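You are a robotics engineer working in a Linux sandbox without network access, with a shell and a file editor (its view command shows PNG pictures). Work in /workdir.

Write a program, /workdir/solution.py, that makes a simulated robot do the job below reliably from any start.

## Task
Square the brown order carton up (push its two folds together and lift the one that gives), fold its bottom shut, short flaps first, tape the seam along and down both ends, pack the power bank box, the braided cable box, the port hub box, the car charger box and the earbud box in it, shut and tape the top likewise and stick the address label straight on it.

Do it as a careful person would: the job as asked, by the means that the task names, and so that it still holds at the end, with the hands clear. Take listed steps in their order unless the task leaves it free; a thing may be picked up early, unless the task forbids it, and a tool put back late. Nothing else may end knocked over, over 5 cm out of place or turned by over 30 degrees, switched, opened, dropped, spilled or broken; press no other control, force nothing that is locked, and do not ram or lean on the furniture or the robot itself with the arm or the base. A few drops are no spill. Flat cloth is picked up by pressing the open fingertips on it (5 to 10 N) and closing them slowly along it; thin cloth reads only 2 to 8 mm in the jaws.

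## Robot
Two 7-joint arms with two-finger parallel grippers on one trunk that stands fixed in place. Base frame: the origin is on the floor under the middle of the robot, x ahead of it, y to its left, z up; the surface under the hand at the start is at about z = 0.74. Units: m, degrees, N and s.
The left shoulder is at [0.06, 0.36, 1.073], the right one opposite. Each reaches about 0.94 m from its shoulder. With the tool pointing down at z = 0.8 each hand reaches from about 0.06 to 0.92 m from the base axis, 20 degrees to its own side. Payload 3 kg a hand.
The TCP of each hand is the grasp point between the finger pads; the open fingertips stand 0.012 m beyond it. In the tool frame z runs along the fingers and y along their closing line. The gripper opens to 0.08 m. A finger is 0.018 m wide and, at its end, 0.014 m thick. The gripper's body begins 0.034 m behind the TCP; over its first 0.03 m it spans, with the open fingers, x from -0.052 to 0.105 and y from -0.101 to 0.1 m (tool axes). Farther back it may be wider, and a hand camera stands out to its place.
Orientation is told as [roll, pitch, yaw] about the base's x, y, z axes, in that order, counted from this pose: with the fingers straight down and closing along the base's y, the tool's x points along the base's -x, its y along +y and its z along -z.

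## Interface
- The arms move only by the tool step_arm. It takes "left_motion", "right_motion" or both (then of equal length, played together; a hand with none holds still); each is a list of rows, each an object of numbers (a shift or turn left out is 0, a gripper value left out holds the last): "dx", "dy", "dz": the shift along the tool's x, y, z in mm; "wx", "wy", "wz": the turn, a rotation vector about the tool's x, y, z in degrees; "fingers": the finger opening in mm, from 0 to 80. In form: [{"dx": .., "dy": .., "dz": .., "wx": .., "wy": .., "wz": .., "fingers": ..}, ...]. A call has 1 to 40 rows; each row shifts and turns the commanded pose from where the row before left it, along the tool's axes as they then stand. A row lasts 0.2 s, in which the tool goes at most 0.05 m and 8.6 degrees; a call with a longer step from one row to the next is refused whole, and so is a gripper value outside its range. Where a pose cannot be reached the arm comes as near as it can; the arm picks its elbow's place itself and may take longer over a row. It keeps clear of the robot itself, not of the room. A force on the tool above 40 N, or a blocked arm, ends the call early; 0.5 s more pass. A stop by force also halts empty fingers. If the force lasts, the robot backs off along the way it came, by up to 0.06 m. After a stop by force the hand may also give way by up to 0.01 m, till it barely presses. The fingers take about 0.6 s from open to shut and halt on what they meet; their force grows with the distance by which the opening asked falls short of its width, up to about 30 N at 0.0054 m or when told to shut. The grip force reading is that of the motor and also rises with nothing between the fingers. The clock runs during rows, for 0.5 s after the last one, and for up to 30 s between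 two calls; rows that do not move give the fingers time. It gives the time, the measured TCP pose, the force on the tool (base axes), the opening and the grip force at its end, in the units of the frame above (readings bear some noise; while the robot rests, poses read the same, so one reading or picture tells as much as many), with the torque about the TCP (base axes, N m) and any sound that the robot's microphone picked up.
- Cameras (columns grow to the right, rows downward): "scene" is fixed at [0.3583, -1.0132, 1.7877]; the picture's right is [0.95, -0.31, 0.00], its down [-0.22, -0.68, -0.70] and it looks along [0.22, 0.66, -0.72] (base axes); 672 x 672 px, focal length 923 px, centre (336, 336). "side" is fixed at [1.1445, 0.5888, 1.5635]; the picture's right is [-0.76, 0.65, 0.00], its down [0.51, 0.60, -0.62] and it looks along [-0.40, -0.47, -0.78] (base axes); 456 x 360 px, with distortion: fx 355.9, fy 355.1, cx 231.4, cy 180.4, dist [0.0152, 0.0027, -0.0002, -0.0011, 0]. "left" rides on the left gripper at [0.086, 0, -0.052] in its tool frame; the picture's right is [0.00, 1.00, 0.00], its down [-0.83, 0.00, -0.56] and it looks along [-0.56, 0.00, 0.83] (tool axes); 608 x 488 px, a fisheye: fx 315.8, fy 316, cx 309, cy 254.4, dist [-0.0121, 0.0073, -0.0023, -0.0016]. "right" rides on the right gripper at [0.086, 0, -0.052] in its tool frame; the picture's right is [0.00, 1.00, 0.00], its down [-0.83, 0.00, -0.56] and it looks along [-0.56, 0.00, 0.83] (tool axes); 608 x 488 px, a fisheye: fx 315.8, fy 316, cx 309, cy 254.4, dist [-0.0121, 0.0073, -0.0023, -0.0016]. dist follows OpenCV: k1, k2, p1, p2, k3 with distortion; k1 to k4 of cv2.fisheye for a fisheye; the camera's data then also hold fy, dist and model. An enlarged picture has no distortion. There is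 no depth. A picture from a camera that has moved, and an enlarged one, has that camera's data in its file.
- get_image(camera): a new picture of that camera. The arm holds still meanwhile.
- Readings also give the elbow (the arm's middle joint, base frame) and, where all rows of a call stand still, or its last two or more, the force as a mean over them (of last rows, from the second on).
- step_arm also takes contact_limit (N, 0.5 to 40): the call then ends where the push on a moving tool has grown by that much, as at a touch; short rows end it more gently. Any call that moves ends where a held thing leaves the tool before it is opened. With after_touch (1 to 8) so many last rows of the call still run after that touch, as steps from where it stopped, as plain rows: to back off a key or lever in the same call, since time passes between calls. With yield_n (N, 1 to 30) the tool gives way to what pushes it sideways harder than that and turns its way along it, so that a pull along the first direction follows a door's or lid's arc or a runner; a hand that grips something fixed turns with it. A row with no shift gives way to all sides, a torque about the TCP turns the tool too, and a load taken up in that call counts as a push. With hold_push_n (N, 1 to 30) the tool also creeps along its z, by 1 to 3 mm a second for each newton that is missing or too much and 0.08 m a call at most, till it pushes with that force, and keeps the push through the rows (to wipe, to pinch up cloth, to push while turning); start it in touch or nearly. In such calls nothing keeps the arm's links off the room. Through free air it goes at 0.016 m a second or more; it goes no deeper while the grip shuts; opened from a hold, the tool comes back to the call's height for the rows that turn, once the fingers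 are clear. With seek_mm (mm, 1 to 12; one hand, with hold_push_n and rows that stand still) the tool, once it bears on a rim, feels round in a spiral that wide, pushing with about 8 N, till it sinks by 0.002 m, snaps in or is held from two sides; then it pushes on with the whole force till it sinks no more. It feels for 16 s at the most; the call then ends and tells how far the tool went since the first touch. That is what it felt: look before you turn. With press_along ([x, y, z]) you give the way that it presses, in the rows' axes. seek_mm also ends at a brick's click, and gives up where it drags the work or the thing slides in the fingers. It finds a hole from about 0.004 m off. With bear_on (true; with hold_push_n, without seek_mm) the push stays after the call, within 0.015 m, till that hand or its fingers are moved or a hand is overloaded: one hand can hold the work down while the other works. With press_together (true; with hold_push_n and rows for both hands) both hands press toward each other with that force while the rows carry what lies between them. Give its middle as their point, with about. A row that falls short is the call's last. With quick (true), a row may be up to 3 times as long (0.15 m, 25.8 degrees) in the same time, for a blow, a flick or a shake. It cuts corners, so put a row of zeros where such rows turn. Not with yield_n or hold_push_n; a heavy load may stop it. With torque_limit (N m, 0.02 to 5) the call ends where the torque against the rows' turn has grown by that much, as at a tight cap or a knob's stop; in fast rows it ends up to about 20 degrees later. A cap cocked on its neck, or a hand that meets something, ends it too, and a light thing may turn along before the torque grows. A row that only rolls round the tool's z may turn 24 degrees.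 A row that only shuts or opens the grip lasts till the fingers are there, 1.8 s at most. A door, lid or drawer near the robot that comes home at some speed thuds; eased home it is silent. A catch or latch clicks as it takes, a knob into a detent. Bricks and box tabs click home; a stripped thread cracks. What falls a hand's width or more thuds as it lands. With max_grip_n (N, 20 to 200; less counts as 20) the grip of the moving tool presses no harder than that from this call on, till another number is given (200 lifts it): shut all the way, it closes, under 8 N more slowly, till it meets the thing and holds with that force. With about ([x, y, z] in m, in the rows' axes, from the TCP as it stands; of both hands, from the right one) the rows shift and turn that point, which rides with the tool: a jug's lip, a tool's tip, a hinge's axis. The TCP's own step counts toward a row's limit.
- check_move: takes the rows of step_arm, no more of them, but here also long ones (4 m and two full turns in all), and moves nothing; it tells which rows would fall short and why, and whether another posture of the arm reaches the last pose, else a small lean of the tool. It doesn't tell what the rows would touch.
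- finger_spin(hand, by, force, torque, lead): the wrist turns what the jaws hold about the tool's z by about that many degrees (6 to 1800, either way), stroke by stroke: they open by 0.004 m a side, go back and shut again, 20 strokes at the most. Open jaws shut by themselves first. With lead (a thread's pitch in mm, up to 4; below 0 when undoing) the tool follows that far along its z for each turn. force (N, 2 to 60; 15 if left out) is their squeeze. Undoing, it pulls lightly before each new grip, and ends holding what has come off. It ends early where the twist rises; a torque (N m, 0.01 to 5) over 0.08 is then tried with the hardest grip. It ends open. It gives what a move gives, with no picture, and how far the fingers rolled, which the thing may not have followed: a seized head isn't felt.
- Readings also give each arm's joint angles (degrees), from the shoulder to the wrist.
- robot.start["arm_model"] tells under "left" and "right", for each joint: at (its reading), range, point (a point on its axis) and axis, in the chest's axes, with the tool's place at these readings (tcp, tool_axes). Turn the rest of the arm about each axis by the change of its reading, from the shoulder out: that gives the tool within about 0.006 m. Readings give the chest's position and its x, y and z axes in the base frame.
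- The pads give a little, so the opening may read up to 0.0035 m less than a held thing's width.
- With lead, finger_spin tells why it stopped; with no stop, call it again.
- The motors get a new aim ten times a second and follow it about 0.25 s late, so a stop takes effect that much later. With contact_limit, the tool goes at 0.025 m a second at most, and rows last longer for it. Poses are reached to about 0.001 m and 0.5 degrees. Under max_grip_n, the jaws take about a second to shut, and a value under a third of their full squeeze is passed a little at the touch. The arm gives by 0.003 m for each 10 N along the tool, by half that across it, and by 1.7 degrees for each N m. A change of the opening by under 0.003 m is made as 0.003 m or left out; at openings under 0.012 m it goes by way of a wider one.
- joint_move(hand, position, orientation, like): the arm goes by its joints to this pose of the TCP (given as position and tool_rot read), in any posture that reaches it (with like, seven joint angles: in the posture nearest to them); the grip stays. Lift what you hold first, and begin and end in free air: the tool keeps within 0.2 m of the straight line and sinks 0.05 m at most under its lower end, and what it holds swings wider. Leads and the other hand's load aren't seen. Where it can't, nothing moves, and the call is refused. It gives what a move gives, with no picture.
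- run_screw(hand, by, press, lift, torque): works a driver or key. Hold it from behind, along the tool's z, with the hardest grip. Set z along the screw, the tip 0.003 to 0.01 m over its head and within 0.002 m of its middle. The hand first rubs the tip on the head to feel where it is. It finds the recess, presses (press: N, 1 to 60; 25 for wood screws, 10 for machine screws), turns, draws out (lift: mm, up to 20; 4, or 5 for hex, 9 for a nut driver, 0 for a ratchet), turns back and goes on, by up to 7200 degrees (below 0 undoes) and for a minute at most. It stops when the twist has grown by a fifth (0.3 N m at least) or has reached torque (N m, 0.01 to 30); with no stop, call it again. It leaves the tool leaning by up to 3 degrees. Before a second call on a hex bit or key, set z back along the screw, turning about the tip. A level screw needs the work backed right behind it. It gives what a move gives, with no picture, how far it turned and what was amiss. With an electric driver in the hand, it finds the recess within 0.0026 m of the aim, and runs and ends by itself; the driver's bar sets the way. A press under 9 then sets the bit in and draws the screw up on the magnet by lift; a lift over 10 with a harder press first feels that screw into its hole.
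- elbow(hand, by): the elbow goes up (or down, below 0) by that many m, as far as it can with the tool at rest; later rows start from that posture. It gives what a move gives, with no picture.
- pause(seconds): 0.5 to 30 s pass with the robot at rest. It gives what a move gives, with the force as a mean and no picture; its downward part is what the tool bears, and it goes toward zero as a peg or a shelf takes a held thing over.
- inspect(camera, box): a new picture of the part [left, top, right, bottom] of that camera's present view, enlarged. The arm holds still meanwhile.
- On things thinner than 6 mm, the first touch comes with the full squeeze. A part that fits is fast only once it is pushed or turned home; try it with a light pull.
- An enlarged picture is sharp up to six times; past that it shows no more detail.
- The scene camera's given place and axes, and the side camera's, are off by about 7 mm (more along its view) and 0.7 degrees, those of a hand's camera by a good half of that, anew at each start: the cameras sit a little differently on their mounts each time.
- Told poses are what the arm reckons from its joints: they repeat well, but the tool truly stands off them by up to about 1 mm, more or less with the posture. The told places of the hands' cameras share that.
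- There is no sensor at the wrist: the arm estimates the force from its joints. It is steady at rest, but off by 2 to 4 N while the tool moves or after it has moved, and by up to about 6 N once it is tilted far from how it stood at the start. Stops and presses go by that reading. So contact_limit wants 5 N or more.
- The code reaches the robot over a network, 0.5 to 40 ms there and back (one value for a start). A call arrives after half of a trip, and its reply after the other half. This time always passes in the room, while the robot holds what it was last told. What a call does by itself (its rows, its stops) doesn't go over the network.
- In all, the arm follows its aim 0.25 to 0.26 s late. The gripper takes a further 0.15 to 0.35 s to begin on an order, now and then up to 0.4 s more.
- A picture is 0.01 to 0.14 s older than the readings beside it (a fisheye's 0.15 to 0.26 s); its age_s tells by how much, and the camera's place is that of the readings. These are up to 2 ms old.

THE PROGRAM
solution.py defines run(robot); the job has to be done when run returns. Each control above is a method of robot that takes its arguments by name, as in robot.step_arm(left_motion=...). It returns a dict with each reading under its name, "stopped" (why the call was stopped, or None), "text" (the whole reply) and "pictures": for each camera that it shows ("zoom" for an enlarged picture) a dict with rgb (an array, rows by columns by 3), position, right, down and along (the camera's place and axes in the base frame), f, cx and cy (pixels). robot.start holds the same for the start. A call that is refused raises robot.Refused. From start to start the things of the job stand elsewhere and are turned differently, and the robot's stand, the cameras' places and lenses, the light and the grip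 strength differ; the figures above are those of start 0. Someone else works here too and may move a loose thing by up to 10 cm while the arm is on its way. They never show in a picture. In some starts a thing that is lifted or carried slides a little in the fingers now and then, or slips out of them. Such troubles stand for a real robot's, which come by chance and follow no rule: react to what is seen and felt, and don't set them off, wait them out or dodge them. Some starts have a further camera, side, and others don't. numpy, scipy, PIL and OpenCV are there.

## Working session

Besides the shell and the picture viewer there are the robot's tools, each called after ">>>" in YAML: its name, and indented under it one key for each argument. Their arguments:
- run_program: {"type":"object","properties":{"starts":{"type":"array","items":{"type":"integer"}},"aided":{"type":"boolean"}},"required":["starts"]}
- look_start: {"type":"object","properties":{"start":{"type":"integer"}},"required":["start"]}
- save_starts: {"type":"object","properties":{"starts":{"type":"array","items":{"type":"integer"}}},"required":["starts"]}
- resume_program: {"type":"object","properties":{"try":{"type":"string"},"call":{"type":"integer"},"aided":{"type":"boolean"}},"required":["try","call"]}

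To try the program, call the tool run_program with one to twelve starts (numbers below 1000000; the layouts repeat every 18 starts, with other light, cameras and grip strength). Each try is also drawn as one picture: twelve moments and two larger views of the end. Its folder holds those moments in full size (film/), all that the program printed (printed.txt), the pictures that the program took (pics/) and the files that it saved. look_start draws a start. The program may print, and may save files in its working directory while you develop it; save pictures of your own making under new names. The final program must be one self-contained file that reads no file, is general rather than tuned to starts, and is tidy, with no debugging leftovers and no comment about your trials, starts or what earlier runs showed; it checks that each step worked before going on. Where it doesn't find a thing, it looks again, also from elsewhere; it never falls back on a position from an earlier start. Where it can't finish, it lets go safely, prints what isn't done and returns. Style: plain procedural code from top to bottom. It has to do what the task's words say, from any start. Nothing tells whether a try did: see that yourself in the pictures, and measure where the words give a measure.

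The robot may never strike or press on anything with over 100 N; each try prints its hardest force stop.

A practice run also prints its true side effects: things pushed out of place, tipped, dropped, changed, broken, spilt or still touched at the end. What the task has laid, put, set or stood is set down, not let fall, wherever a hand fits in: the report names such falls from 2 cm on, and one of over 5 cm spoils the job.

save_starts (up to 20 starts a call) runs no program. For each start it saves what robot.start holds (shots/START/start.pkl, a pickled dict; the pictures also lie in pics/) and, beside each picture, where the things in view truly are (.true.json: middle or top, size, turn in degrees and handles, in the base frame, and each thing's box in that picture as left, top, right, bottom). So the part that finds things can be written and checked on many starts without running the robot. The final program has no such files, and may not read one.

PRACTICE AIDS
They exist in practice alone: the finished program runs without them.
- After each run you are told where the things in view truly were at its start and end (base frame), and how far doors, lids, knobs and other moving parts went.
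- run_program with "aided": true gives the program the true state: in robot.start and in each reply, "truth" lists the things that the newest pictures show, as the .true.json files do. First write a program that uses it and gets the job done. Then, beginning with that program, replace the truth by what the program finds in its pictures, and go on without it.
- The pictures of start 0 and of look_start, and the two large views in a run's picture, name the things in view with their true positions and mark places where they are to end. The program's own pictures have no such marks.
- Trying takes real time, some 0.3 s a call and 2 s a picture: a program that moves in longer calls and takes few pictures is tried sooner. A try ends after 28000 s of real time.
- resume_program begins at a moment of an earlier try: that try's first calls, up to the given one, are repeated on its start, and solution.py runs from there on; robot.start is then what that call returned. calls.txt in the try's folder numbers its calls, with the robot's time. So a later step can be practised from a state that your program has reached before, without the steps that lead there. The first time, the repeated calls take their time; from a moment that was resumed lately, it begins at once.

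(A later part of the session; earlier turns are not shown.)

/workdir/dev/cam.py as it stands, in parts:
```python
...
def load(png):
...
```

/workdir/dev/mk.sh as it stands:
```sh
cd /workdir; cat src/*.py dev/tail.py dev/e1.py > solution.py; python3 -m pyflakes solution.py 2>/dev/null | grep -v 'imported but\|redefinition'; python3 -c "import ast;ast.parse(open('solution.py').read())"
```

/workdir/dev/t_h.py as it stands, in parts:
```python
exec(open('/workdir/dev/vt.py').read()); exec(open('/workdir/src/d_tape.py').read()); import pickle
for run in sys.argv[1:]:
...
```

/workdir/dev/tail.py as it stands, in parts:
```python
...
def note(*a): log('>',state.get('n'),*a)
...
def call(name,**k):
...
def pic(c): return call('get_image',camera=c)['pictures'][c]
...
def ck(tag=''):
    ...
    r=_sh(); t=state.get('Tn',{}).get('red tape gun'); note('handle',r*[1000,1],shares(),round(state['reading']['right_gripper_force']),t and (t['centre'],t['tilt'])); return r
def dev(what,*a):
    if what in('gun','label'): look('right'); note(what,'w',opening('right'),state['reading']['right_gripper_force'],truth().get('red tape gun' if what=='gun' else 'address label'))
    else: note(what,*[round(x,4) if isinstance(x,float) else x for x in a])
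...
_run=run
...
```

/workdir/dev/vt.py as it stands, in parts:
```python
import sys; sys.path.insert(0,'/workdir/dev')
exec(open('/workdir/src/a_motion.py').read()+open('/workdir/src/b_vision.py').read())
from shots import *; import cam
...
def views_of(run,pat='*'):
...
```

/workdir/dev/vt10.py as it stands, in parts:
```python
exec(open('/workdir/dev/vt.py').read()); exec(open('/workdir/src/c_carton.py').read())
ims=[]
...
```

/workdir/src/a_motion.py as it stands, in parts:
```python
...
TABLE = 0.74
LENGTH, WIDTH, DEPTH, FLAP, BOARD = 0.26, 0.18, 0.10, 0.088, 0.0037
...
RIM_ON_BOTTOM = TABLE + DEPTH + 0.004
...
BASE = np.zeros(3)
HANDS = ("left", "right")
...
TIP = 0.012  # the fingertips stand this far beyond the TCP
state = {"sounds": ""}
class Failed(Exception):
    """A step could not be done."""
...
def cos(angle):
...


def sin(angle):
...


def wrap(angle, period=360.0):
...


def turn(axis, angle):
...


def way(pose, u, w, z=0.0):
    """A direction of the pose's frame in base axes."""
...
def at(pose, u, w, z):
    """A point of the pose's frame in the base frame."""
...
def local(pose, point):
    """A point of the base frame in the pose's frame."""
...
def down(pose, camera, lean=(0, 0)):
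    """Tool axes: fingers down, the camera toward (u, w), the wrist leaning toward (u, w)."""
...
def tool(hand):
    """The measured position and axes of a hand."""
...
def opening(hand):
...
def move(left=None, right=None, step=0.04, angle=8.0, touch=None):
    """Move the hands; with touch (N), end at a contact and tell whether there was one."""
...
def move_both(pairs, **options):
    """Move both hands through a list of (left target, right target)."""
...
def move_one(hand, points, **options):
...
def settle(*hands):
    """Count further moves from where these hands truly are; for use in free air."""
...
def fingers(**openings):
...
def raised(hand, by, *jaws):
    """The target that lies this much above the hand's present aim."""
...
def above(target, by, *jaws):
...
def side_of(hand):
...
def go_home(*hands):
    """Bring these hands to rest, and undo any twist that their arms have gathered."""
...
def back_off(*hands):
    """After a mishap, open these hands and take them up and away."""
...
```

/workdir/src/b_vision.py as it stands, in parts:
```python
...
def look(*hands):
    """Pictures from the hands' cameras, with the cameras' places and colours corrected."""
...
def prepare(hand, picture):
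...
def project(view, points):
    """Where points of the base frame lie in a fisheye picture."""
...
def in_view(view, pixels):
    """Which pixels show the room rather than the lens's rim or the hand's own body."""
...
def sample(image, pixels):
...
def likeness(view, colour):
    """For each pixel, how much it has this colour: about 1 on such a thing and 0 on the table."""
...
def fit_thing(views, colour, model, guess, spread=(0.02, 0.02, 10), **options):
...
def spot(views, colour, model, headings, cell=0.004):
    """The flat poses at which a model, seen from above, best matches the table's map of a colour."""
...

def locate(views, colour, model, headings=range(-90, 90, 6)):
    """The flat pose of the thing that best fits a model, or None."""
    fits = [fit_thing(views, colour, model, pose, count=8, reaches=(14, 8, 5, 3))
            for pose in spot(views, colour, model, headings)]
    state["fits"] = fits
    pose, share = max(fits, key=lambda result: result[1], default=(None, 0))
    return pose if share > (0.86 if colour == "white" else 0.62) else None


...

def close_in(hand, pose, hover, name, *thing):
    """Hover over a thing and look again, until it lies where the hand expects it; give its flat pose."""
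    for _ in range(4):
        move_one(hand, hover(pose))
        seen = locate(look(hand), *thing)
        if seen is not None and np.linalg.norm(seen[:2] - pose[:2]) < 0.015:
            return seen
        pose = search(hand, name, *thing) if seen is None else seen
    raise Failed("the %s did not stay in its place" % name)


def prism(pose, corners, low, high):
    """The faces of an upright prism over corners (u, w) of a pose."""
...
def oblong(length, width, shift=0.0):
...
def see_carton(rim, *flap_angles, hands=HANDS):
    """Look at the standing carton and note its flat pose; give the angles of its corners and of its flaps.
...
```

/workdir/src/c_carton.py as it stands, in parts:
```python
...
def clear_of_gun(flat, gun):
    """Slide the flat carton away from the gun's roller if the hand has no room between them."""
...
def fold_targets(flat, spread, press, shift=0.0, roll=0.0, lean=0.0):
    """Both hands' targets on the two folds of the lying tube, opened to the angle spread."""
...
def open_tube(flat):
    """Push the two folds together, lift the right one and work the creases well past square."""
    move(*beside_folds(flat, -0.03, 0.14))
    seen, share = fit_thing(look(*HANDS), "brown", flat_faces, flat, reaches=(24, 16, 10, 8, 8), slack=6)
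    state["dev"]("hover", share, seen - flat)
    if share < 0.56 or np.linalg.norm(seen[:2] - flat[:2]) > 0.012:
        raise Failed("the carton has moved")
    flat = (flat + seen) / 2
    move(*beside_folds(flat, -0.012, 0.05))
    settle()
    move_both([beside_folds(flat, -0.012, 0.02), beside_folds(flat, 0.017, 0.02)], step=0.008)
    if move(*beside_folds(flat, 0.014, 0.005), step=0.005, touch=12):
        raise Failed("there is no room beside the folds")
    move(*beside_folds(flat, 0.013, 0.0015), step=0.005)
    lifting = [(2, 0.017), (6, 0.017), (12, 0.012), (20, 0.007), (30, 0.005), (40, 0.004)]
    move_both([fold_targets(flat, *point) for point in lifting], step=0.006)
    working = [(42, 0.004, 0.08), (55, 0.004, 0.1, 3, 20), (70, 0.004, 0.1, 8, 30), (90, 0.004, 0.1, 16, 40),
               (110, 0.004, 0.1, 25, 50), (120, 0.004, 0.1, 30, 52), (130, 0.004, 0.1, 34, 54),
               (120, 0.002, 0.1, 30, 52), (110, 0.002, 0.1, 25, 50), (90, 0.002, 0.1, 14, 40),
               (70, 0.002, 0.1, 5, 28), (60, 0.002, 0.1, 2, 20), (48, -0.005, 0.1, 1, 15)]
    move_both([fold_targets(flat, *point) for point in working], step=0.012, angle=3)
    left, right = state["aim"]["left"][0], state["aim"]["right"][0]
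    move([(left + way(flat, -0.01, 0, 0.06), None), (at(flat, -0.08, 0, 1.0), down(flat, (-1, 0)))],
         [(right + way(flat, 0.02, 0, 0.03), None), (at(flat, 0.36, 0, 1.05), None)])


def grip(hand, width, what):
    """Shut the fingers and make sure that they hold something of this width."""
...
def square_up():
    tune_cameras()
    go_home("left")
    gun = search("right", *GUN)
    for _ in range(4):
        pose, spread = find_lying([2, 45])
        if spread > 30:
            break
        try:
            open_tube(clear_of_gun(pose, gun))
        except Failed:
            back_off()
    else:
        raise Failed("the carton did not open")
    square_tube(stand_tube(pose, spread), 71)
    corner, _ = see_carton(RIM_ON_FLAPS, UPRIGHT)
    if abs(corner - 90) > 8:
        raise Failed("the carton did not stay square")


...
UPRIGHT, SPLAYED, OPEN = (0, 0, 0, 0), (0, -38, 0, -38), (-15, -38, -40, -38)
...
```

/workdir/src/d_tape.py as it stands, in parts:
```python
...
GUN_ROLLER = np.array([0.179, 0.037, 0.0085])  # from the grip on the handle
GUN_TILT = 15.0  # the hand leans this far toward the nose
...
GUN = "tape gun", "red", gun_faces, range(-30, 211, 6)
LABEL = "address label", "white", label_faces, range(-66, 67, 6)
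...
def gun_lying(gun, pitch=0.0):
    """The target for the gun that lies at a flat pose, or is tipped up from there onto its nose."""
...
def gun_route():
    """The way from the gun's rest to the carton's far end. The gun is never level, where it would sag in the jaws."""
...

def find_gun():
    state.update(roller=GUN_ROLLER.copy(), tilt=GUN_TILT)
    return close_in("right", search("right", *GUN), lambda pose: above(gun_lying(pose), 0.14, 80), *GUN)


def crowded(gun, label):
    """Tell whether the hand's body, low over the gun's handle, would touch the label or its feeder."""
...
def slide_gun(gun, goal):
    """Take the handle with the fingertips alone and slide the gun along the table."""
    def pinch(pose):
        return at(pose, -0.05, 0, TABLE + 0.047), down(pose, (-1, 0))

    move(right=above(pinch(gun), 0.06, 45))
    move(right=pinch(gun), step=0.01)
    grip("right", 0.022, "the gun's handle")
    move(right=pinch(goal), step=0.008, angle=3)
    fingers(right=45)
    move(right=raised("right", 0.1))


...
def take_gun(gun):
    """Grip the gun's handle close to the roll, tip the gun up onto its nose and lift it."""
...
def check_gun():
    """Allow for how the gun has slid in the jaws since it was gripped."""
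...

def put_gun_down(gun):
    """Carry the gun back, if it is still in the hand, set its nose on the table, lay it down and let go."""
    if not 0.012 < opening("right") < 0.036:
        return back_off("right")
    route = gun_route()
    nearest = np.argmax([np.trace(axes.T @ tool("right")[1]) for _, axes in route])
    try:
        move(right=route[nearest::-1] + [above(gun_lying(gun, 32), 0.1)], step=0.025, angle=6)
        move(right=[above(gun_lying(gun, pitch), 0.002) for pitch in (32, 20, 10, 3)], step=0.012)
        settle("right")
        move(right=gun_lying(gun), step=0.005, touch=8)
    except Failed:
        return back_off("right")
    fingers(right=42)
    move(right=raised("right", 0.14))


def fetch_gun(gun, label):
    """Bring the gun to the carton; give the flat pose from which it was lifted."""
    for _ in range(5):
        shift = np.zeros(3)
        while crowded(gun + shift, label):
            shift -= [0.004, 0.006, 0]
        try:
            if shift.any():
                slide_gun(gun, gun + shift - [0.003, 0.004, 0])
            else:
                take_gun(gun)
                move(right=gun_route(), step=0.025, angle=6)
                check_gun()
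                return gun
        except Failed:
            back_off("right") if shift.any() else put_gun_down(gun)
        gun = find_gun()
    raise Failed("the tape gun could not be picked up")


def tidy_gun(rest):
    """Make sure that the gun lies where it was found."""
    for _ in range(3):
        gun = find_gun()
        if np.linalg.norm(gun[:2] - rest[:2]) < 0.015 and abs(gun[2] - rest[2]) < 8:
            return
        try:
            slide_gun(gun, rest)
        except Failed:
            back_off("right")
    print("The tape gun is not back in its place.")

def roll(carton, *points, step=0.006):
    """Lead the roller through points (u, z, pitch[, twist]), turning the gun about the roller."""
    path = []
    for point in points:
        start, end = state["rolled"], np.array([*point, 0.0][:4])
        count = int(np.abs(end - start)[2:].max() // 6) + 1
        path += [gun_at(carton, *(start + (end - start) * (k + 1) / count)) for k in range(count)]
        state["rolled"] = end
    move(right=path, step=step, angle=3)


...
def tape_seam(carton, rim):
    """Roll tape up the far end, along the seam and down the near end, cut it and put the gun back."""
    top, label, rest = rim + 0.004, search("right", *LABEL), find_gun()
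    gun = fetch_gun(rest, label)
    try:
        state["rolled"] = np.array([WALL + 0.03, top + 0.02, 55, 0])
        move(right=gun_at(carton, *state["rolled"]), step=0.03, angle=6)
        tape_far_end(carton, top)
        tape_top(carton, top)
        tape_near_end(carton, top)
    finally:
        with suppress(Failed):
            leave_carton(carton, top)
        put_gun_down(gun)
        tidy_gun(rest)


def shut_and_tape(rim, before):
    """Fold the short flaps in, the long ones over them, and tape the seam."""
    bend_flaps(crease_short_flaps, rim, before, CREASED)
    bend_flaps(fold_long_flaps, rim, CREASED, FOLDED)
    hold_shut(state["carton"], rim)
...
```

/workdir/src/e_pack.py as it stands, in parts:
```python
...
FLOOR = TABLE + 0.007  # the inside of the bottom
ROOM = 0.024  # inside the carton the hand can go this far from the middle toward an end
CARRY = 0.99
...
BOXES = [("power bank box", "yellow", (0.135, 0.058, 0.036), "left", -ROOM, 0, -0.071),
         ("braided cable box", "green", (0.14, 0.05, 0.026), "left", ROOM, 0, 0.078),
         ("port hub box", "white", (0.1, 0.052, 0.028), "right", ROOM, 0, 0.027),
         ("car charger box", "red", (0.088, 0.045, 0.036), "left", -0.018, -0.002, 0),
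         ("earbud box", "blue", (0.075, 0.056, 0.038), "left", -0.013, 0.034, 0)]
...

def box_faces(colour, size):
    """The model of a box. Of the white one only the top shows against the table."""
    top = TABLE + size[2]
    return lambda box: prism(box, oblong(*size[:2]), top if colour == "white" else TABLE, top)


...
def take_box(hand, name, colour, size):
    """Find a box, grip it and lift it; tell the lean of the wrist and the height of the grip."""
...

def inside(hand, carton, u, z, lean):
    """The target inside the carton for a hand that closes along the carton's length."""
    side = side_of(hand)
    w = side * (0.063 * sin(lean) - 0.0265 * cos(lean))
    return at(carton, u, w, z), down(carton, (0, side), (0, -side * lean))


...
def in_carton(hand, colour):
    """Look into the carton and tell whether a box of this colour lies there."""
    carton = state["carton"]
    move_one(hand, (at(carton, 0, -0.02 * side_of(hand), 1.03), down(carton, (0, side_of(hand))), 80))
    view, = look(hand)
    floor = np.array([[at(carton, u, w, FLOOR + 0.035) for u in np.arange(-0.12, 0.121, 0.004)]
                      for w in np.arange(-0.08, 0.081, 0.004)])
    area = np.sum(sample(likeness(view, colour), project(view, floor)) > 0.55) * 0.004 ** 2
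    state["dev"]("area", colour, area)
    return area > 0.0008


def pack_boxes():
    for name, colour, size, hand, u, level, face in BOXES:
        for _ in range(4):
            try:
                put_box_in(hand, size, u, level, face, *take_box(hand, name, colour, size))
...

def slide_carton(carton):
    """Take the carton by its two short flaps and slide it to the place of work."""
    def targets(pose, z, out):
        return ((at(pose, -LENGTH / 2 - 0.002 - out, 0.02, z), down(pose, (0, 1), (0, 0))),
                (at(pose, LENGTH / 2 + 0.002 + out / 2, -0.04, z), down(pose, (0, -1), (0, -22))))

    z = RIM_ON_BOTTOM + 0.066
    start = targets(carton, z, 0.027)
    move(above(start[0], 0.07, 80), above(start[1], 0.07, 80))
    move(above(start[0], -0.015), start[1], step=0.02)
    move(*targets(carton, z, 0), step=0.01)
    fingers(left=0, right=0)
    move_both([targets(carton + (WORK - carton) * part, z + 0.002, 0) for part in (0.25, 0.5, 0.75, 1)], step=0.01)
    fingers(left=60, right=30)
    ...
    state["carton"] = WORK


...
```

View /tmp/a.png

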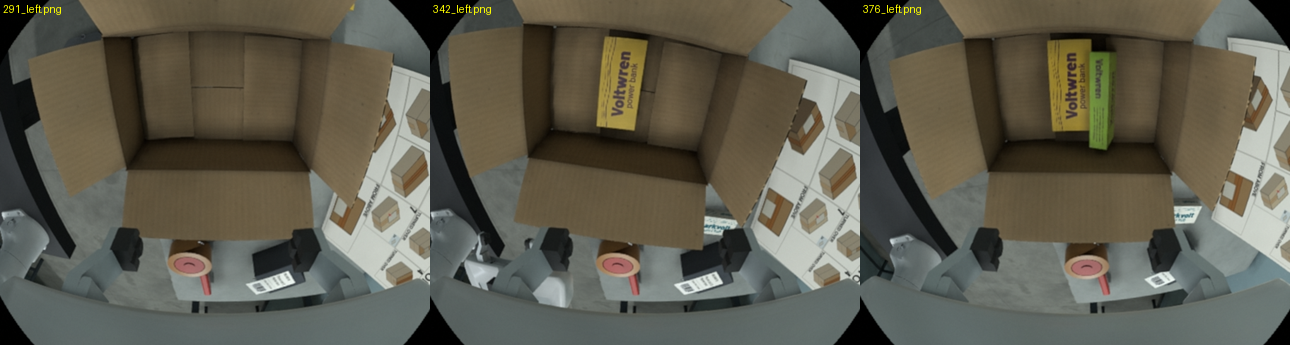

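```bash
cd /workdir; python3 - <<'E'
p='src/c_carton.py'; s=open(p).read()
s=s.replace('''(30, 0.005), (40, 0.004)]
    move_both([fold_targets(flat, *point) for point in lifting], step=0.006)
    working = [(42, 0.004, 0.08), (55,''','''(30, 0.005), (40, 0.004), (41, 0.004, 0, 0.3),
               (42, 0.004, 0.08, 0.3)]
    move_both([fold_targets(flat, *point) for point in lifting], step=0.006)
    working = [(55,''')
s=s.replace('''            open_tube(clear_of_gun(pose, gun))
        except Failed:
            back_off()''','''            open_tube(clear_of_gun(pose, gun))
        except Failed:
            back_off("right", "left")''')
open(p,'w').write(s)

p='src/b_vision.py'; s=open(p).read()
a=s.index("def locate("); b=s.index("def close_in")
s=s[:a]+'''def in_sight(views, faces):
    """The share of a model's corners that the pictures take in."""
    return np.mean([in_view(view, project(view, np.concatenate(faces))) for view in views])


def locate(views, colour, model, headings=range(-90, 90, 6)):
    """The flat pose of the thing that best fits a model, or None."""
    fits = [fit_thing(views, colour, model, pose, count=8, reaches=(14, 8, 5, 3))
            for pose in spot(views, colour, model, headings)]
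    state["fits"] = fits
    fits = [(pose, share) for pose, share in fits if share > (0.86 if colour == "white" else 0.62)]
    return max(fits, key=lambda result: result[1] * (1 + in_sight(views, model(result[0]))), default=[None])[0]


def search(hand, name, colour, model, *headings):
    """Look for a thing from one place after another over this hand's side, until it is seen whole."""
    side, glimpsed = side_of(hand), None
    for x, y, z in ((0.72, 0.36, 1.08), (0.66, 0.56, 1.06), (0.78, 0.24, 1.1), (0.6, 0.24, 1.12)):
        move_one(hand, (np.array([x, y * side, z]), down(BASE, (0, side), (-15, 0)), 80))
        views = look(hand)
        pose = locate(views, colour, model, *headings)
        if pose is not None and in_sight(views, model(pose)) > 0.9:
            return pose
        glimpsed = glimpsed if pose is None else pose
    if glimpsed is None:
        raise Failed("the %s was not found" % name)
    return glimpsed


'''+s[b:]
open(p,'w').write(s)

p='src/d_tape.py'; s=open(p).read()
s=s.replace('''def find_gun():
    state.update(roller=GUN_ROLLER.copy(), tilt=GUN_TILT)
    return close_in("right", search("right", *GUN), lambda pose: above(gun_lying(pose), 0.14, 80), *GUN)''','''def find_gun(expected):
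    state.update(roller=GUN_ROLLER.copy(), tilt=GUN_TILT)
    return close_in("right", expected, lambda pose: above(gun_lying(pose), 0.14, 80), *GUN)''')
a=s.index("def fetch_gun"); b=s.index("def roll(")
s=s[:a]+'''def fetch_gun(gun, label):
    """Bring the gun to the carton; give the flat pose from which it was lifted."""
    for _ in range(6):
        roomy = gun.copy()
        while crowded(roomy, label):
            roomy -= [0.004, 0.006, 0]
        if crowded(gun, label):
            gun = slide_gun(gun, roomy - [0.003, 0.004, 0])
            continue
        try:
            take_gun(gun)
            move(right=gun_route(), step=0.025, angle=6)
            check_gun()
            return gun
        except Failed:
            gun = put_gun_down(gun)
    raise Failed("the tape gun could not be picked up")


def return_gun(gun, rest):
    """Lay the gun down where it was lifted, and make sure that it ends where it was found."""
    gun = put_gun_down(gun)
    for _ in range(3):
        if np.linalg.norm(gun[:2] - rest[:2]) < 0.015 and abs(gun[2] - rest[2]) < 8:
            return
        gun = slide_gun(gun, rest)
    print("The tape gun is not back in its place.")


'''+s[b:]
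s=s.replace('''    """Take the handle with the fingertips alone and slide the gun along the table."""''','''    """Take the handle with the fingertips alone and slide the gun along the table; give its new flat pose."""''')
s=s.replace('''    move(right=above(pinch(gun), 0.06, 45))
    move(right=pinch(gun), step=0.01)
    grip("right", 0.022, "the gun's handle")
    move(right=pinch(goal), step=0.008, angle=3)
    fingers(right=45)
    move(right=raised("right", 0.1))
''','''    with suppress(Failed):
        move(right=above(pinch(gun), 0.04, 45))
        settle("right")
        if not move(right=pinch(gun), step=0.005, touch=8):
            grip("right", 0.022, "the gun's handle")
            move(right=pinch(goal), step=0.008, angle=3)
    fingers(right=45)
    move(right=raised("right", 0.1))
    return find_gun(goal)
''')
a=s.index("def put_gun_down"); b=s.index("def fetch_gun")
s=s[:a]+'''def put_gun_down(gun):
    """Carry the gun back, set its nose on the table, lay it down and let go; give its flat pose."""
    route = gun_route()
    nearest = np.argmax([np.trace(axes.T @ tool("right")[1]) for _, axes in route])
    try:
        if not 0.012 < opening("right") < 0.036:
            raise Failed("the gun is not in the hand")
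        move(right=route[nearest::-1] + [above(gun_lying(gun, 32), 0.1)], step=0.025, angle=6)
        move(right=[above(gun_lying(gun, pitch), 0.002) for pitch in (32, 20, 10, 3)], step=0.012)
        settle("right")
        move(right=gun_lying(gun), step=0.005, touch=8)
        fingers(right=42)
        move(right=raised("right", 0.14))
    except Failed:
        back_off("right")
        gun = search("right", *GUN)
    return find_gun(gun)


'''+s[b:]
s=s.replace('''    top, label, rest = rim + 0.004, search("right", *LABEL), find_gun()
''','''    top, label = rim + 0.004, search("right", *LABEL)
    rest = find_gun(search("right", *GUN))
''')
s=s.replace('''        put_gun_down(gun)
        tidy_gun(rest)
''','''        return_gun(gun, rest)
''')
open(p,'w').write(s)

p='src/e_pack.py'; s=open(p).read()
s=s.replace("ROOM = 0.024  # inside","ROOM = 0.02  # inside")
s=s.replace('''def box_faces(colour, size):
    """The model of a box. Of the white one only the top shows against the table."""
    top = TABLE + size[2]
    return lambda box: prism(box, oblong(*size[:2]), top if colour == "white" else TABLE, top)''','''def box_faces(colour, size, level=TABLE):
    """The model of a box that lies at this level. Of the white one only the top stands out."""
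    top = level + size[2]
    return lambda box: prism(box, oblong(*size[:2]), top if colour == "white" else level, top)''')
a=s.index("def inside("); b=s.index("def slide_carton")
s=s[:a]+'''def inside(hand, u, z, lean, tip=0.0):
    """The target inside the carton for a hand that closes along its length, tipped by tip toward the far end."""
    carton, side = state["carton"], side_of(hand)
    w = side * (0.063 * sin(lean) - 0.0265 * cos(lean))
    return at(carton, u, w, z), turn(way(carton, 0, 1), tip) @ down(carton, (0, side), (0, -side * lean))


def lay_box(hand, u, z, jaws, lean):
    """Lower the held box until it rests, with the hand at about this height, and let go."""
    for tries_left in (2, 1, 0):
        move_one(hand, [inside(hand, u, CARRY, lean), inside(hand, u, CARRY - 0.04, lean)], step=0.025)
        settle(hand)
        for target, step in ((inside(hand, u, z + 0.01, lean), 0.005), (inside(hand, u, z - 0.008, lean), 0.002)):
            if move_one(hand, target, step=step, touch=8):
                break
        state["dev"]("gap", tool(hand)[0][2] - z)
        if tool(hand)[0][2] < z + 0.02 or not tries_left:
            break
        move_one(hand, raised(hand, CARRY - tool(hand)[0][2]), step=0.02)
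        see_carton(RIM_ON_BOTTOM, OPEN, hands=[other for other in HANDS if other != hand])
    move_one(hand, (None, None, jaws))
    call("pause", seconds=0.5)
    move_one(hand, [raised(hand, 0.035), inside(hand, 0, CARRY, lean)], step=0.025)


def push_box(hand, start, face, top):
    """Get behind a box and push it with the back of a finger until its side has gone from start to face."""
    end, lean, z = np.sign(face), 20, top + 0.001
    behind, jaws = end * np.clip(end * start - 0.022, -0.034, ROOM), np.clip(end * face - ROOM - 0.014, 0, 0.04)
    tip = 14 * end if behind * end < 0 else 0
    move_one(hand, [(*inside(hand, behind, height, lean, tip), 0) for height in (CARRY, z + 0.06)])
    move_one(hand, inside(hand, behind, z, lean, tip), step=0.008)
    move_one(hand, inside(hand, face - end * (jaws + 0.014), z, lean), step=0.008, angle=3)
    move_one(hand, [(None, None, mm) for mm in np.linspace(0, jaws * 2000, 6)])
    call("pause", seconds=0.5)
    move_one(hand, [inside(hand, 0, z + 0.02, lean), inside(hand, 0, CARRY, lean)], step=0.025)


def push_box_near(start, face, top):
    """Push a box toward the near end, while a finger of the right hand keeps the carton from sliding along."""
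    carton = state["carton"]
    axes = down(carton, (0, -1), (0, -60))
    stop = at(carton, -LENGTH / 2 - 0.06, -WIDTH / 2 + 0.008, TABLE + 0.05) - TIP * axes[:, 2]
    aside = stop + way(carton, -0.02, -0.08, 0.04), axes, 80
    move(right=[above(aside, 0.08), aside])
    move(right=(stop, axes), step=0.02)
    try:
        push_box("left", start, face, top)
    finally:
        move(right=[aside, above(aside, 0.08)])


def see_packed(hand, colour, size, level):
    """Look into the carton; tell how far along it the box lies, or None if it is not there."""
    carton = state["carton"]
    for w in (-0.02, -0.05):
        move_one(hand, (at(carton, 0, w * side_of(hand), 1.03), down(carton, (0, side_of(hand))), 80))
        box = locate(look(hand), colour, box_faces(colour, size, level))
        if box is not None and np.all(np.abs(local(carton, at(box, 0, 0, 0))) < [LENGTH / 2, WIDTH / 2, 1]):
            return local(carton, at(box, 0, 0, 0))[0]
    return None


def pack_box(name, colour, size, hand, u, level, face):
    """Put a box into the carton, and push it out of the next one's way."""
    level, found, end = FLOOR + level, None, np.sign(face)
    for _ in range(6):
        try:
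            if found is None:
                lean, height = take_box(hand, name, colour, size)
                lay_box(hand, u, level + height, size[1] * 1000 + 12, lean)
            elif face < 0:
                push_box_near(found + size[1] / 2, face, level + size[2])
            else:
                push_box(hand, found - size[1] / 2, face, level + size[2])
        except Failed:
            back_off(hand)
        see_carton(RIM_ON_BOTTOM, OPEN)
        found = see_packed(hand, colour, size, level)
        state["dev"]("found", found)
        if found is not None and (not face or end * found - size[1] / 2 > end * face - 0.008):
            return
    raise Failed("the %s is not in its place in the carton" % name)


def pack_boxes():
    for box in BOXES:
        pack_box(*box)


'''+s[b:]
open(p,'w').write(s)
E
grep -n "ROOM" src/e_pack.py | head -5; python3 - <<'E'
exec(open('/workdir/dev/vt.py').read()); exec(open('/workdir/src/e_pack.py').read()); import pickle
C=pickle.load(open(f'/workdir/runs/085_start0/ck.pkl','rb')); c=C[max(C)]; state.update(mount=c['mount'],grey=c['grey'])
for pat,k,lv in (('291_left',0,0),('342_left',0,0),('376_left',0,0),('376_left',1,0),('422_right',2,0),('422_right',2,.04),('471_left',3,0),('471_left',3,.06),('496_left',4,.034),('496_left',4,.09)):
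    V=[prepare(h,p) for h,p in views_of('085_start0',pat)]; b=BOXES[k]
    print(pat,b[0],lv,locate(V,b[1],box_faces(b[1],b[2],FLOOR+lv)),[round(f[1],2) for f in state['fits']])
E
```

```text
47:ROOM = 0.02  # inside the carton the hand can go this far from the middle toward an end
51:BOXES = [("power bank box", "yellow", (0.135, 0.058, 0.036), "left", -ROOM, 0, -0.071),
52:         ("braided cable box", "green", (0.14, 0.05, 0.026), "left", ROOM, 0, 0.078),
53:         ("port hub box", "white", (0.1, 0.052, 0.028), "right", ROOM, 0, 0.027),
149:    behind, jaws = end * np.clip(end * start - 0.022, -0.034, ROOM), np.clip(end * face - ROOM - 0.014, 0, 0.04)
291_left power bank box 0 None []
342_left power bank box 0 [ 0.6329  0.0433 84.1517] [np.float64(0.81)]
376_left power bank box 0 [ 0.6347  0.0435 82.6556] [np.float64(0.77), np.float64(0.62)]
376_left braided cable box 0 None [np.float64(0.52), np.float64(0.27), np.float64(0.32)]
422_right port hub box 0 None [np.float64(0.5), np.float64(0.53), np.float64(0.38), np.float64(0.36)]
422_right port hub box 0.04 None [np.float64(0.75), np.float64(0.38), np.float64(0.53), np.float64(0.33)]
471_left car charger box 0 [  0.6328   0.0181 -93.3854] [np.float64(0.66), np.float64(0.58), np.float64(0.58)]
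471_left car charger box 0.06 [ 0.6322  0.0299 87.4717] [np.float64(0.87), np.float64(0.4)]
496_left earbud box 0.034 [ 0.6335 -0.0127 -4.5566] [np.float64(0.65), np.float64(0.69)]
496_left earbud box 0.09 [  0.6396   0.0263 -94.0888] [np.float64(0.84)]
```

```bash
cd /workdir; python3 - <<'E'
p='src/e_pack.py'; s=open(p).read()
a=s.index("    for w in (-0.02, -0.05):"); b=s.index("def pack_box(")
s=s[:a]+'''    move_one(hand, (at(carton, 0, -0.02 * side_of(hand), 1.03), down(carton, (0, side_of(hand))), 80))
    view, = look(hand)
    grid = np.array([[at(carton, u, w, level + size[2]) for u in np.arange(-0.128, 0.13, 0.004)]
                     for w in np.arange(-0.084, 0.085, 0.004)])
    seen = grid[sample(likeness(view, colour), project(view, grid)) > 0.55]
    if len(seen) * 0.004 ** 2 < 0.3 * size[0] * size[1]:
        return None
    box, _ = fit_thing([view], colour, box_faces(colour, size, level), [*np.median(seen, 0)[:2], carton[2] + 90],
                       count=8, reaches=(8, 5, 3))
    return local(carton, at(box, 0, 0, 0))[0]


'''+s[b:]
s=s.replace("""> end * face - 0.008):
            return
""","""> end * face - 0.008):
            return go_home(hand)
""")
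open(p,'w').write(s)
p='dev/tail.py'; s=open(p).read()
s=s.replace("def dev(what,*a):","""_sp=see_packed
def see_packed(hand,colour,size,level):
    r=_sp(hand,colour,size,level); Tn=state.get('Tn',{})
    note('inside',{k.split()[-2]:(local(state['carton'],t['centre'])*1000-[0,0,FLOOR*1000]).round().astype(int).tolist()+[round(wrap(t['yaw']-state['carton'][2]-90,180)),t['tilt']] for k,t in Tn.items() if k.endswith(' box') and abs(t['centre'][1]-state['carton'][1])<.1}); return r
def dev(what,*a):""")
open(p,'w').write(s)
E
cat > dev/e1.py <<'E'
def main(robot):
    _run(robot); pic('scene')
E
sh dev/mk.sh
```

```text
(no output)
```

>>> run_program:
  starts: [0,2,3,10]
  aided: true

```text
start 0: the program ran to its end; ended at 854 s after 490 calls; force stops 2, the hardest at 40 N; side effects: none; picture: runs/087_start0/film.png
truly, at the start (base frame, m): brown order carton middle [0.676, 0.099, 0.742], turned -82.0 degrees; power bank box middle [0.847, 0.296, 0.758], turned -2.0 degrees; brown order carton inside top [0.632, 0.093, 0.833], turned -82.0 degrees; braided cable box middle [0.845, 0.41, 0.753], turned -23.0 degrees; port hub box middle [0.827, -0.249, 0.754], turned -11.0 degrees; car charger box middle [0.639, 0.381, 0.758], turned -18.0 degrees; earbud box middle [0.653, 0.289, 0.759], turned 13.0 degrees; address label middle [0.817, -0.425, 0.815], turned -60.0 degrees; brown order carton back wall middle [0.7, -0.08, 0.752], turned to 178.0 degrees (shut 90.0, open 0.0); brown order carton back bottom flap middle [0.605, -0.092, 0.752], turned to 0.0 degrees (shut 90.0, open 0.0); brown order carton right bottom flap middle [0.614, -0.132, 0.745], turned to -0.0 degrees (shut 90.0, open 0.0); brown order carton right wall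 middle [0.706, -0.12, 0.745], turned to 2.0 degrees (shut 90.0, open 0.0); brown order carton left bottom flap middle [0.579, 0.126, 0.749], turned to 0.0 degrees (shut 90.0, open 0.0); brown order carton right top flap middle [0.797, -0.107, 0.745], turned to -0.0 degrees (shut 90.0, open 0.0); brown order carton back top flap middle [0.796, -0.067, 0.752], turned to 0.0 degrees (shut 90.0, open 0.0); brown order carton front bottom flap middle [0.581, 0.086, 0.742], turned to 0.0 degrees (shut 90.0, open 0.0)
truly, at the end (base frame, m): brown order carton middle [0.677, -0.052, 0.792], turned -176.0 degrees; power bank box middle [0.571, 0.023, 0.765], turned 95.0 degrees; brown order carton inside top [0.671, 0.04, 0.748], turned -176.0 degrees; braided cable box middle [0.772, 0.037, 0.76], turned 95.0 degrees; port hub box middle [0.718, 0.059, 0.761], turned -84.0 degrees; car charger box middle [0.639, 0.381, 0.758], turned -18.0 degrees; earbud box middle [0.653, 0.3, 0.759], turned 8.0 degrees; address label middle [0.817, -0.425, 0.815], turned -60.0 degrees; brown order carton back top flap middle [0.656, 0.158, 0.879], turned to -37.4 degrees (shut 90.0, open 0.0); brown order carton front top flap middle [0.679, -0.075, 0.883], turned to -30.1 degrees (shut 90.0, open 0.0); brown order carton right top flap middle [0.507, 0.026, 0.875], turned to -39.0 degrees (shut 90.0, open 0.0); brown order carton back wall middle [0.658, 0.131, 0.792], turned to 92.1 degrees (shut 90.0, open 0.0); red tape gun middle [0.619, -0.397, 0.769], turned 94.0 degrees; brown order carton left top flap middle [0.811, 0.05, 0.883], turned to -14.8 degrees (shut 90.0, open 0.0)
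truly, parts that move: brown order carton back wall turns from 90 (shut) to 0 (open) degrees: 178 at the start, 48 to 178 on the way, 92.1 at the end; brown order carton back bottom flap turns from 90 (shut) to 0 (open) degrees: 0 at the start, -72.1 to 90.3 on the way, 90 at the end; brown order carton right bottom flap turns from 90 (shut) to 0 (open) degrees: -0 at the start, -0.2 to 100.8 on the way, 89.7 at the end; brown order carton right wall turns from 90 (shut) to 0 (open) degrees: 2 at the start, 2 to 132 on the way, 87.9 at the end; brown order carton left bottom flap turns from 90 (shut) to 0 (open) degrees: 0 at the start, 0 to 104.6 on the way, 89.7 at the end; brown order carton right top flap turns from 90 (shut) to 0 (open) degrees: -0 at the start, -71.7 to -0 on the way, -39 at the end; brown order carton back top flap turns from 90 (shut) to 0 (open) degrees: 0 at the start, -69.6 to 5.2 on the way, -37.4 at the end; brown order carton front bottom flap turns from 90 (shut) to 0 (open) degrees: 0 at the start, -71.2 to 90.3 on the way, 90 at the end
Not done: packing the boxes, shutting and taping its top, sticking the label on. The reason: the port hub box is not in its place in the carton.

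start 2: the program ran to its end; ended at 779 s after 457 calls; force stops 0; side effects: none; picture: runs/087_start2/film.png
truly, at the start (base frame, m): brown order carton middle [0.707, 0.053, 0.742], turned -83.0 degrees; power bank box middle [0.861, 0.281, 0.758], turned 3.0 degrees; brown order carton inside top [0.663, 0.047, 0.833], turned -83.0 degrees; braided cable box middle [0.85, 0.413, 0.753], turned -32.0 degrees; port hub box middle [0.905, -0.258, 0.754], turned 9.0 degrees; car charger box middle [0.661, 0.368, 0.758], turned -11.0 degrees; earbud box middle [0.63, 0.263, 0.759], turned 26.0 degrees; address label middle [0.899, -0.394, 0.815], turned -120.0 degrees; red tape gun middle [0.627, -0.424, 0.769], turned 90.0 degrees
truly, at the end (base frame, m): brown order carton middle [0.677, -0.055, 0.792], turned -176.0 degrees; power bank box middle [0.57, 0.02, 0.765], turned 94.0 degrees; brown order carton inside top [0.671, 0.037, 0.748], turned -176.0 degrees; braided cable box middle [0.773, 0.029, 0.76], turned 94.0 degrees; port hub box middle [0.723, 0.026, 0.761], turned -86.0 degrees; car charger box middle [0.661, 0.368, 0.758], turned -11.0 degrees; earbud box middle [0.63, 0.263, 0.759], turned 26.0 degrees; address label middle [0.899, -0.394, 0.815], turned -120.0 degrees; brown order carton back top flap middle [0.658, 0.156, 0.879], turned to -38.5 degrees (shut 90.0, open 0.0); brown order carton front top flap middle [0.679, -0.077, 0.883], turned to -29.4 degrees (shut 90.0, open 0.0); brown order carton right top flap middle [0.508, 0.025, 0.874], turned to -39.8 degrees (shut 90.0, open 0.0); brown order carton back wall middle [0.659, 0.128, 0.792], turned to 92.0 degrees (shut 90.0, open 0.0); brown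 order carton left top flap middle [0.811, 0.046, 0.883], turned to -14.3 degrees (shut 90.0, open 0.0); red tape gun middle [0.627, -0.42, 0.769], turned 91.0 degrees
truly, parts that move: brown order carton right bottom flap turns from 90 (shut) to 0 (open) degrees: -0 at the start, -0.7 to 97.2 on the way, 89.7 at the end; brown order carton back bottom flap turns from 90 (shut) to 0 (open) degrees: 0 at the start, -72.2 to 90.3 on the way, 90 at the end; brown order carton right wall turns from 90 (shut) to 0 (open) degrees: 2 at the start, 2 to 132.1 on the way, 88 at the end; brown order carton back wall turns from 90 (shut) to 0 (open) degrees: 178 at the start, 47.9 to 178 on the way, 92 at the end; brown order carton left wall turns from 90 (shut) to 0 (open) degrees: 2 at the start, 2 to 132.1 on the way, 88 at the end; brown order carton left bottom flap turns from 90 (shut) to 0 (open) degrees: 0 at the start, 0 to 103.8 on the way, 89.7 at the end; brown order carton left top flap turns from 90 (shut) to 0 (open) degrees: 0 at the start, -30.2 to 0 on the way, -14.3 at the end; brown order carton front bottom flap turns from 90 (shut) to 0 (open) degrees: 0 at the start, -70.5 to 90.3 on the way, 90 at the end
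Not done: packing the boxes, shutting and taping its top, sticking the label on. The reason: the port hub box is not in its place in the carton.

start 3: the program ran to its end; ended at 380 s after 206 calls; force stops 0; side effects: none; picture: runs/087_start3/film.png
truly, at the start (base frame, m): brown order carton middle [0.696, 0.085, 0.742], turned -87.0 degrees; power bank box middle [0.819, 0.278, 0.758], turned -3.0 degrees; brown order carton inside top [0.651, 0.083, 0.833], turned -87.0 degrees; braided cable box middle [0.884, 0.401, 0.753], turned 11.0 degrees; port hub box middle [0.779, -0.251, 0.754], turned -1.0 degrees; car charger box middle [0.679, 0.394, 0.758], turned -25.0 degrees; earbud box middle [0.647, 0.268, 0.759], turned 9.0 degrees; address label middle [0.784, -0.434, 0.815], turned -105.0 degrees; brown order carton back bottom flap middle [0.609, -0.099, 0.752], turned to 0.0 degrees (shut 90.0, open 0.0); brown order carton left bottom flap middle [0.602, 0.121, 0.749], turned to 0.0 degrees (shut 90.0, open 0.0); brown order carton back wall middle [0.705, -0.095, 0.752], turned to 178.0 degrees (shut 90.0, open 0.0); brown order carton left wall middle [0.694, 0.125, 0.749], turned to 2.0 degrees (shut 90.0, open 0.0); brown order carton front bottom flap middle [0.6, 0.08, 0.742], turned to 0.0 degrees (shut 90.0, open 0.0); red tape gun middle [0.635, -0.422, 0.769], turned 90.0 degrees; brown order carton left top flap middle [0.786, 0.13, 0.749], turned to 0.0 degrees (shut 90.0, open 0.0); brown order carton back top flap middle [0.801, -0.09, 0.752], turned to 0.0 degrees (shut 90.0, open 0.0)
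truly, at the end (base frame, m): brown order carton middle [0.606, -0.098, 0.881], turned -45.0 degrees; power bank box middle [0.819, 0.278, 0.758], turned -3.0 degrees; brown order carton inside top [0.671, -0.033, 0.926], turned -45.0 degrees; braided cable box middle [0.884, 0.401, 0.753], turned 11.0 degrees; port hub box middle [0.785, -0.271, 0.754], turned 13.0 degrees; car charger box middle [0.679, 0.394, 0.758], turned -25.0 degrees; earbud box middle [0.647, 0.269, 0.759], turned 9.0 degrees; address label middle [0.784, -0.434, 0.815], turned -105.0 degrees; brown order carton front bottom flap middle [0.63, -0.074, 0.963], turned to 47.7 degrees (shut 90.0, open 0.0); brown order carton right bottom flap middle [0.729, -0.093, 0.929], turned to 88.8 degrees (shut 90.0, open 0.0); brown order carton back bottom flap middle [0.751, 0.056, 0.968], turned to -38.6 degrees (shut 90.0, open 0.0); brown order carton left bottom flap middle [0.608, 0.031, 0.932], turned to 85.6 degrees (shut 90.0, open 0.0); brown order carton right wall middle [0.762, -0.124, 0.881], turned to 91.8 degrees (shut 90.0, open 0.0); brown order carton left wall middle [0.575, 0.062, 0.881], turned to 91.8 degrees (shut 90.0, open 0.0); brown order carton back wall middle [0.731, 0.036, 0.881], turned to 88.2 degrees (shut 90.0, open 0.0); red tape gun middle [0.632, -0.422, 0.769], turned 89.0 degrees
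truly, parts that move: brown order carton back bottom flap turns from 90 (shut) to 0 (open) degrees: 0 at the start, -72 to 0.5 on the way, -38.6 at the end; brown order carton left bottom flap turns from 90 (shut) to 0 (open) degrees: 0 at the start, 0 to 106.8 on the way, 85.6 at the end; brown order carton back wall turns from 90 (shut) to 0 (open) degrees: 178 at the start, 47.7 to 178 on the way, 88.2 at the end; brown order carton left wall turns from 90 (shut) to 0 (open) degrees: 2 at the start, 2 to 132.3 on the way, 91.8 at the end; brown order carton front bottom flap turns from 90 (shut) to 0 (open) degrees: 0 at the start, -72.3 to 90.3 on the way, 47.7 at the end; brown order carton left top flap turns from 90 (shut) to 0 (open) degrees: 0 at the start, 0 to 0 on the way, 0 at the end; brown order carton back top flap turns from 90 (shut) to 0 (open) degrees: 0 at the start, 0 to 3.6 on the way, 0.2 at the end; brown order carton right bottom flap turns from 90 (shut) to 0 (open) degrees: -0 at the start, -0 to 100.1 on the way, 88.8 at the end
Not done: shutting and taping its bottom, turning it over, packing the boxes, shutting and taping its top, sticking the label on. The reason: the tape did not take on the carton's end.

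start 10: the program ran to its end; ended at 765 s after 446 calls; force stops 0; side effects: none; picture: runs/087_start10/film.png
truly, at the start (base frame, m): brown order carton middle [0.692, 0.07, 0.742], turned -98.0 degrees; power bank box middle [0.83, 0.278, 0.758], turned 3.0 degrees; brown order carton inside top [0.648, 0.075, 0.833], turned -98.0 degrees; braided cable box middle [0.865, 0.368, 0.753], turned 5.0 degrees; port hub box middle [0.883, -0.16, 0.754], turned -7.0 degrees; car charger box middle [0.693, 0.39, 0.758], turned 9.0 degrees; earbud box middle [0.686, 0.273, 0.759], turned -19.0 degrees; address label middle [0.797, -0.447, 0.815], turned -111.0 degrees; brown order carton right bottom flap middle [0.571, -0.136, 0.745], turned to -0.0 degrees (shut 90.0, open 0.0); brown order carton back bottom flap middle [0.573, -0.096, 0.752], turned to 0.0 degrees (shut 90.0, open 0.0); brown order carton right wall middle [0.663, -0.149, 0.745], turned to 2.0 degrees (shut 90.0, open 0.0); brown order carton back wall middle [0.668, -0.109, 0.752], turned to 178.0 degrees (shut 90.0, open 0.0); brown order carton left bottom flap middle [0.606, 0.122, 0.749], turned to 0.0 degrees (shut 90.0, open 0.0); brown order carton front bottom flap middle [0.597, 0.082, 0.742], turned to 0.0 degrees (shut 90.0, open 0.0); brown order carton right top flap middle [0.755, -0.161, 0.745], turned to -0.0 degrees (shut 90.0, open 0.0); brown order carton left wall middle [0.698, 0.109, 0.749], turned to 2.0 degrees (shut 90.0, open 0.0)
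truly, at the end (base frame, m): brown order carton middle [0.667, -0.061, 0.792], turned -180.0 degrees; power bank box middle [0.565, 0.022, 0.765], turned 91.0 degrees; brown order carton inside top [0.666, 0.03, 0.748], turned -180.0 degrees; braided cable box middle [0.767, 0.02, 0.76], turned 90.0 degrees; port hub box middle [0.716, 0.028, 0.761], turned -90.0 degrees; car charger box middle [0.693, 0.39, 0.758], turned 9.0 degrees; earbud box middle [0.686, 0.273, 0.759], turned -19.0 degrees; address label middle [0.797, -0.447, 0.815], turned -111.0 degrees; brown order carton back top flap middle [0.661, 0.151, 0.879], turned to -38.4 degrees (shut 90.0, open 0.0); brown order carton front top flap middle [0.667, -0.091, 0.878], turned to -40.9 degrees (shut 90.0, open 0.0); brown order carton right top flap middle [0.503, 0.028, 0.874], turned to -39.8 degrees (shut 90.0, open 0.0); brown order carton back wall middle [0.661, 0.122, 0.793], turned to 91.4 degrees (shut 90.0, open 0.0); brown order carton left top flap middle [0.807, 0.032, 0.884], turned to -13.9 degrees (shut 90.0, open 0.0); red tape gun middle [0.663, -0.444, 0.769], turned 90.0 degrees
truly, parts that move: brown order carton right bottom flap turns from 90 (shut) to 0 (open) degrees: -0 at the start, -0 to 101.6 on the way, 89.7 at the end; brown order carton back bottom flap turns from 90 (shut) to 0 (open) degrees: 0 at the start, -71.3 to 90.3 on the way, 90 at the end; brown order carton right wall turns from 90 (shut) to 0 (open) degrees: 2 at the start, 2 to 132.2 on the way, 88.6 at the end; brown order carton back wall turns from 90 (shut) to 0 (open) degrees: 178 at the start, 47.8 to 178 on the way, 91.4 at the end; brown order carton left bottom flap turns from 90 (shut) to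 0 (open) degrees: 0 at the start, 0 to 104.8 on the way, 89.7 at the end; brown order carton front bottom flap turns from 90 (shut) to 0 (open) degrees: 0 at the start, -71.4 to 90.3 on the way, 90 at the end; brown order carton right top flap turns from 90 (shut) to 0 (open) degrees: -0 at the start, -73.1 to -0 on the way, -39.8 at the end; brown order carton left wall turns from 90 (shut) to 0 (open) degrees: 2 at the start, 2 to 132.2 on the way, 88.6 at the end
Not done: packing the boxes, shutting and taping its top, sticking the label on. The reason: the port hub box is not in its place in the carton.
```

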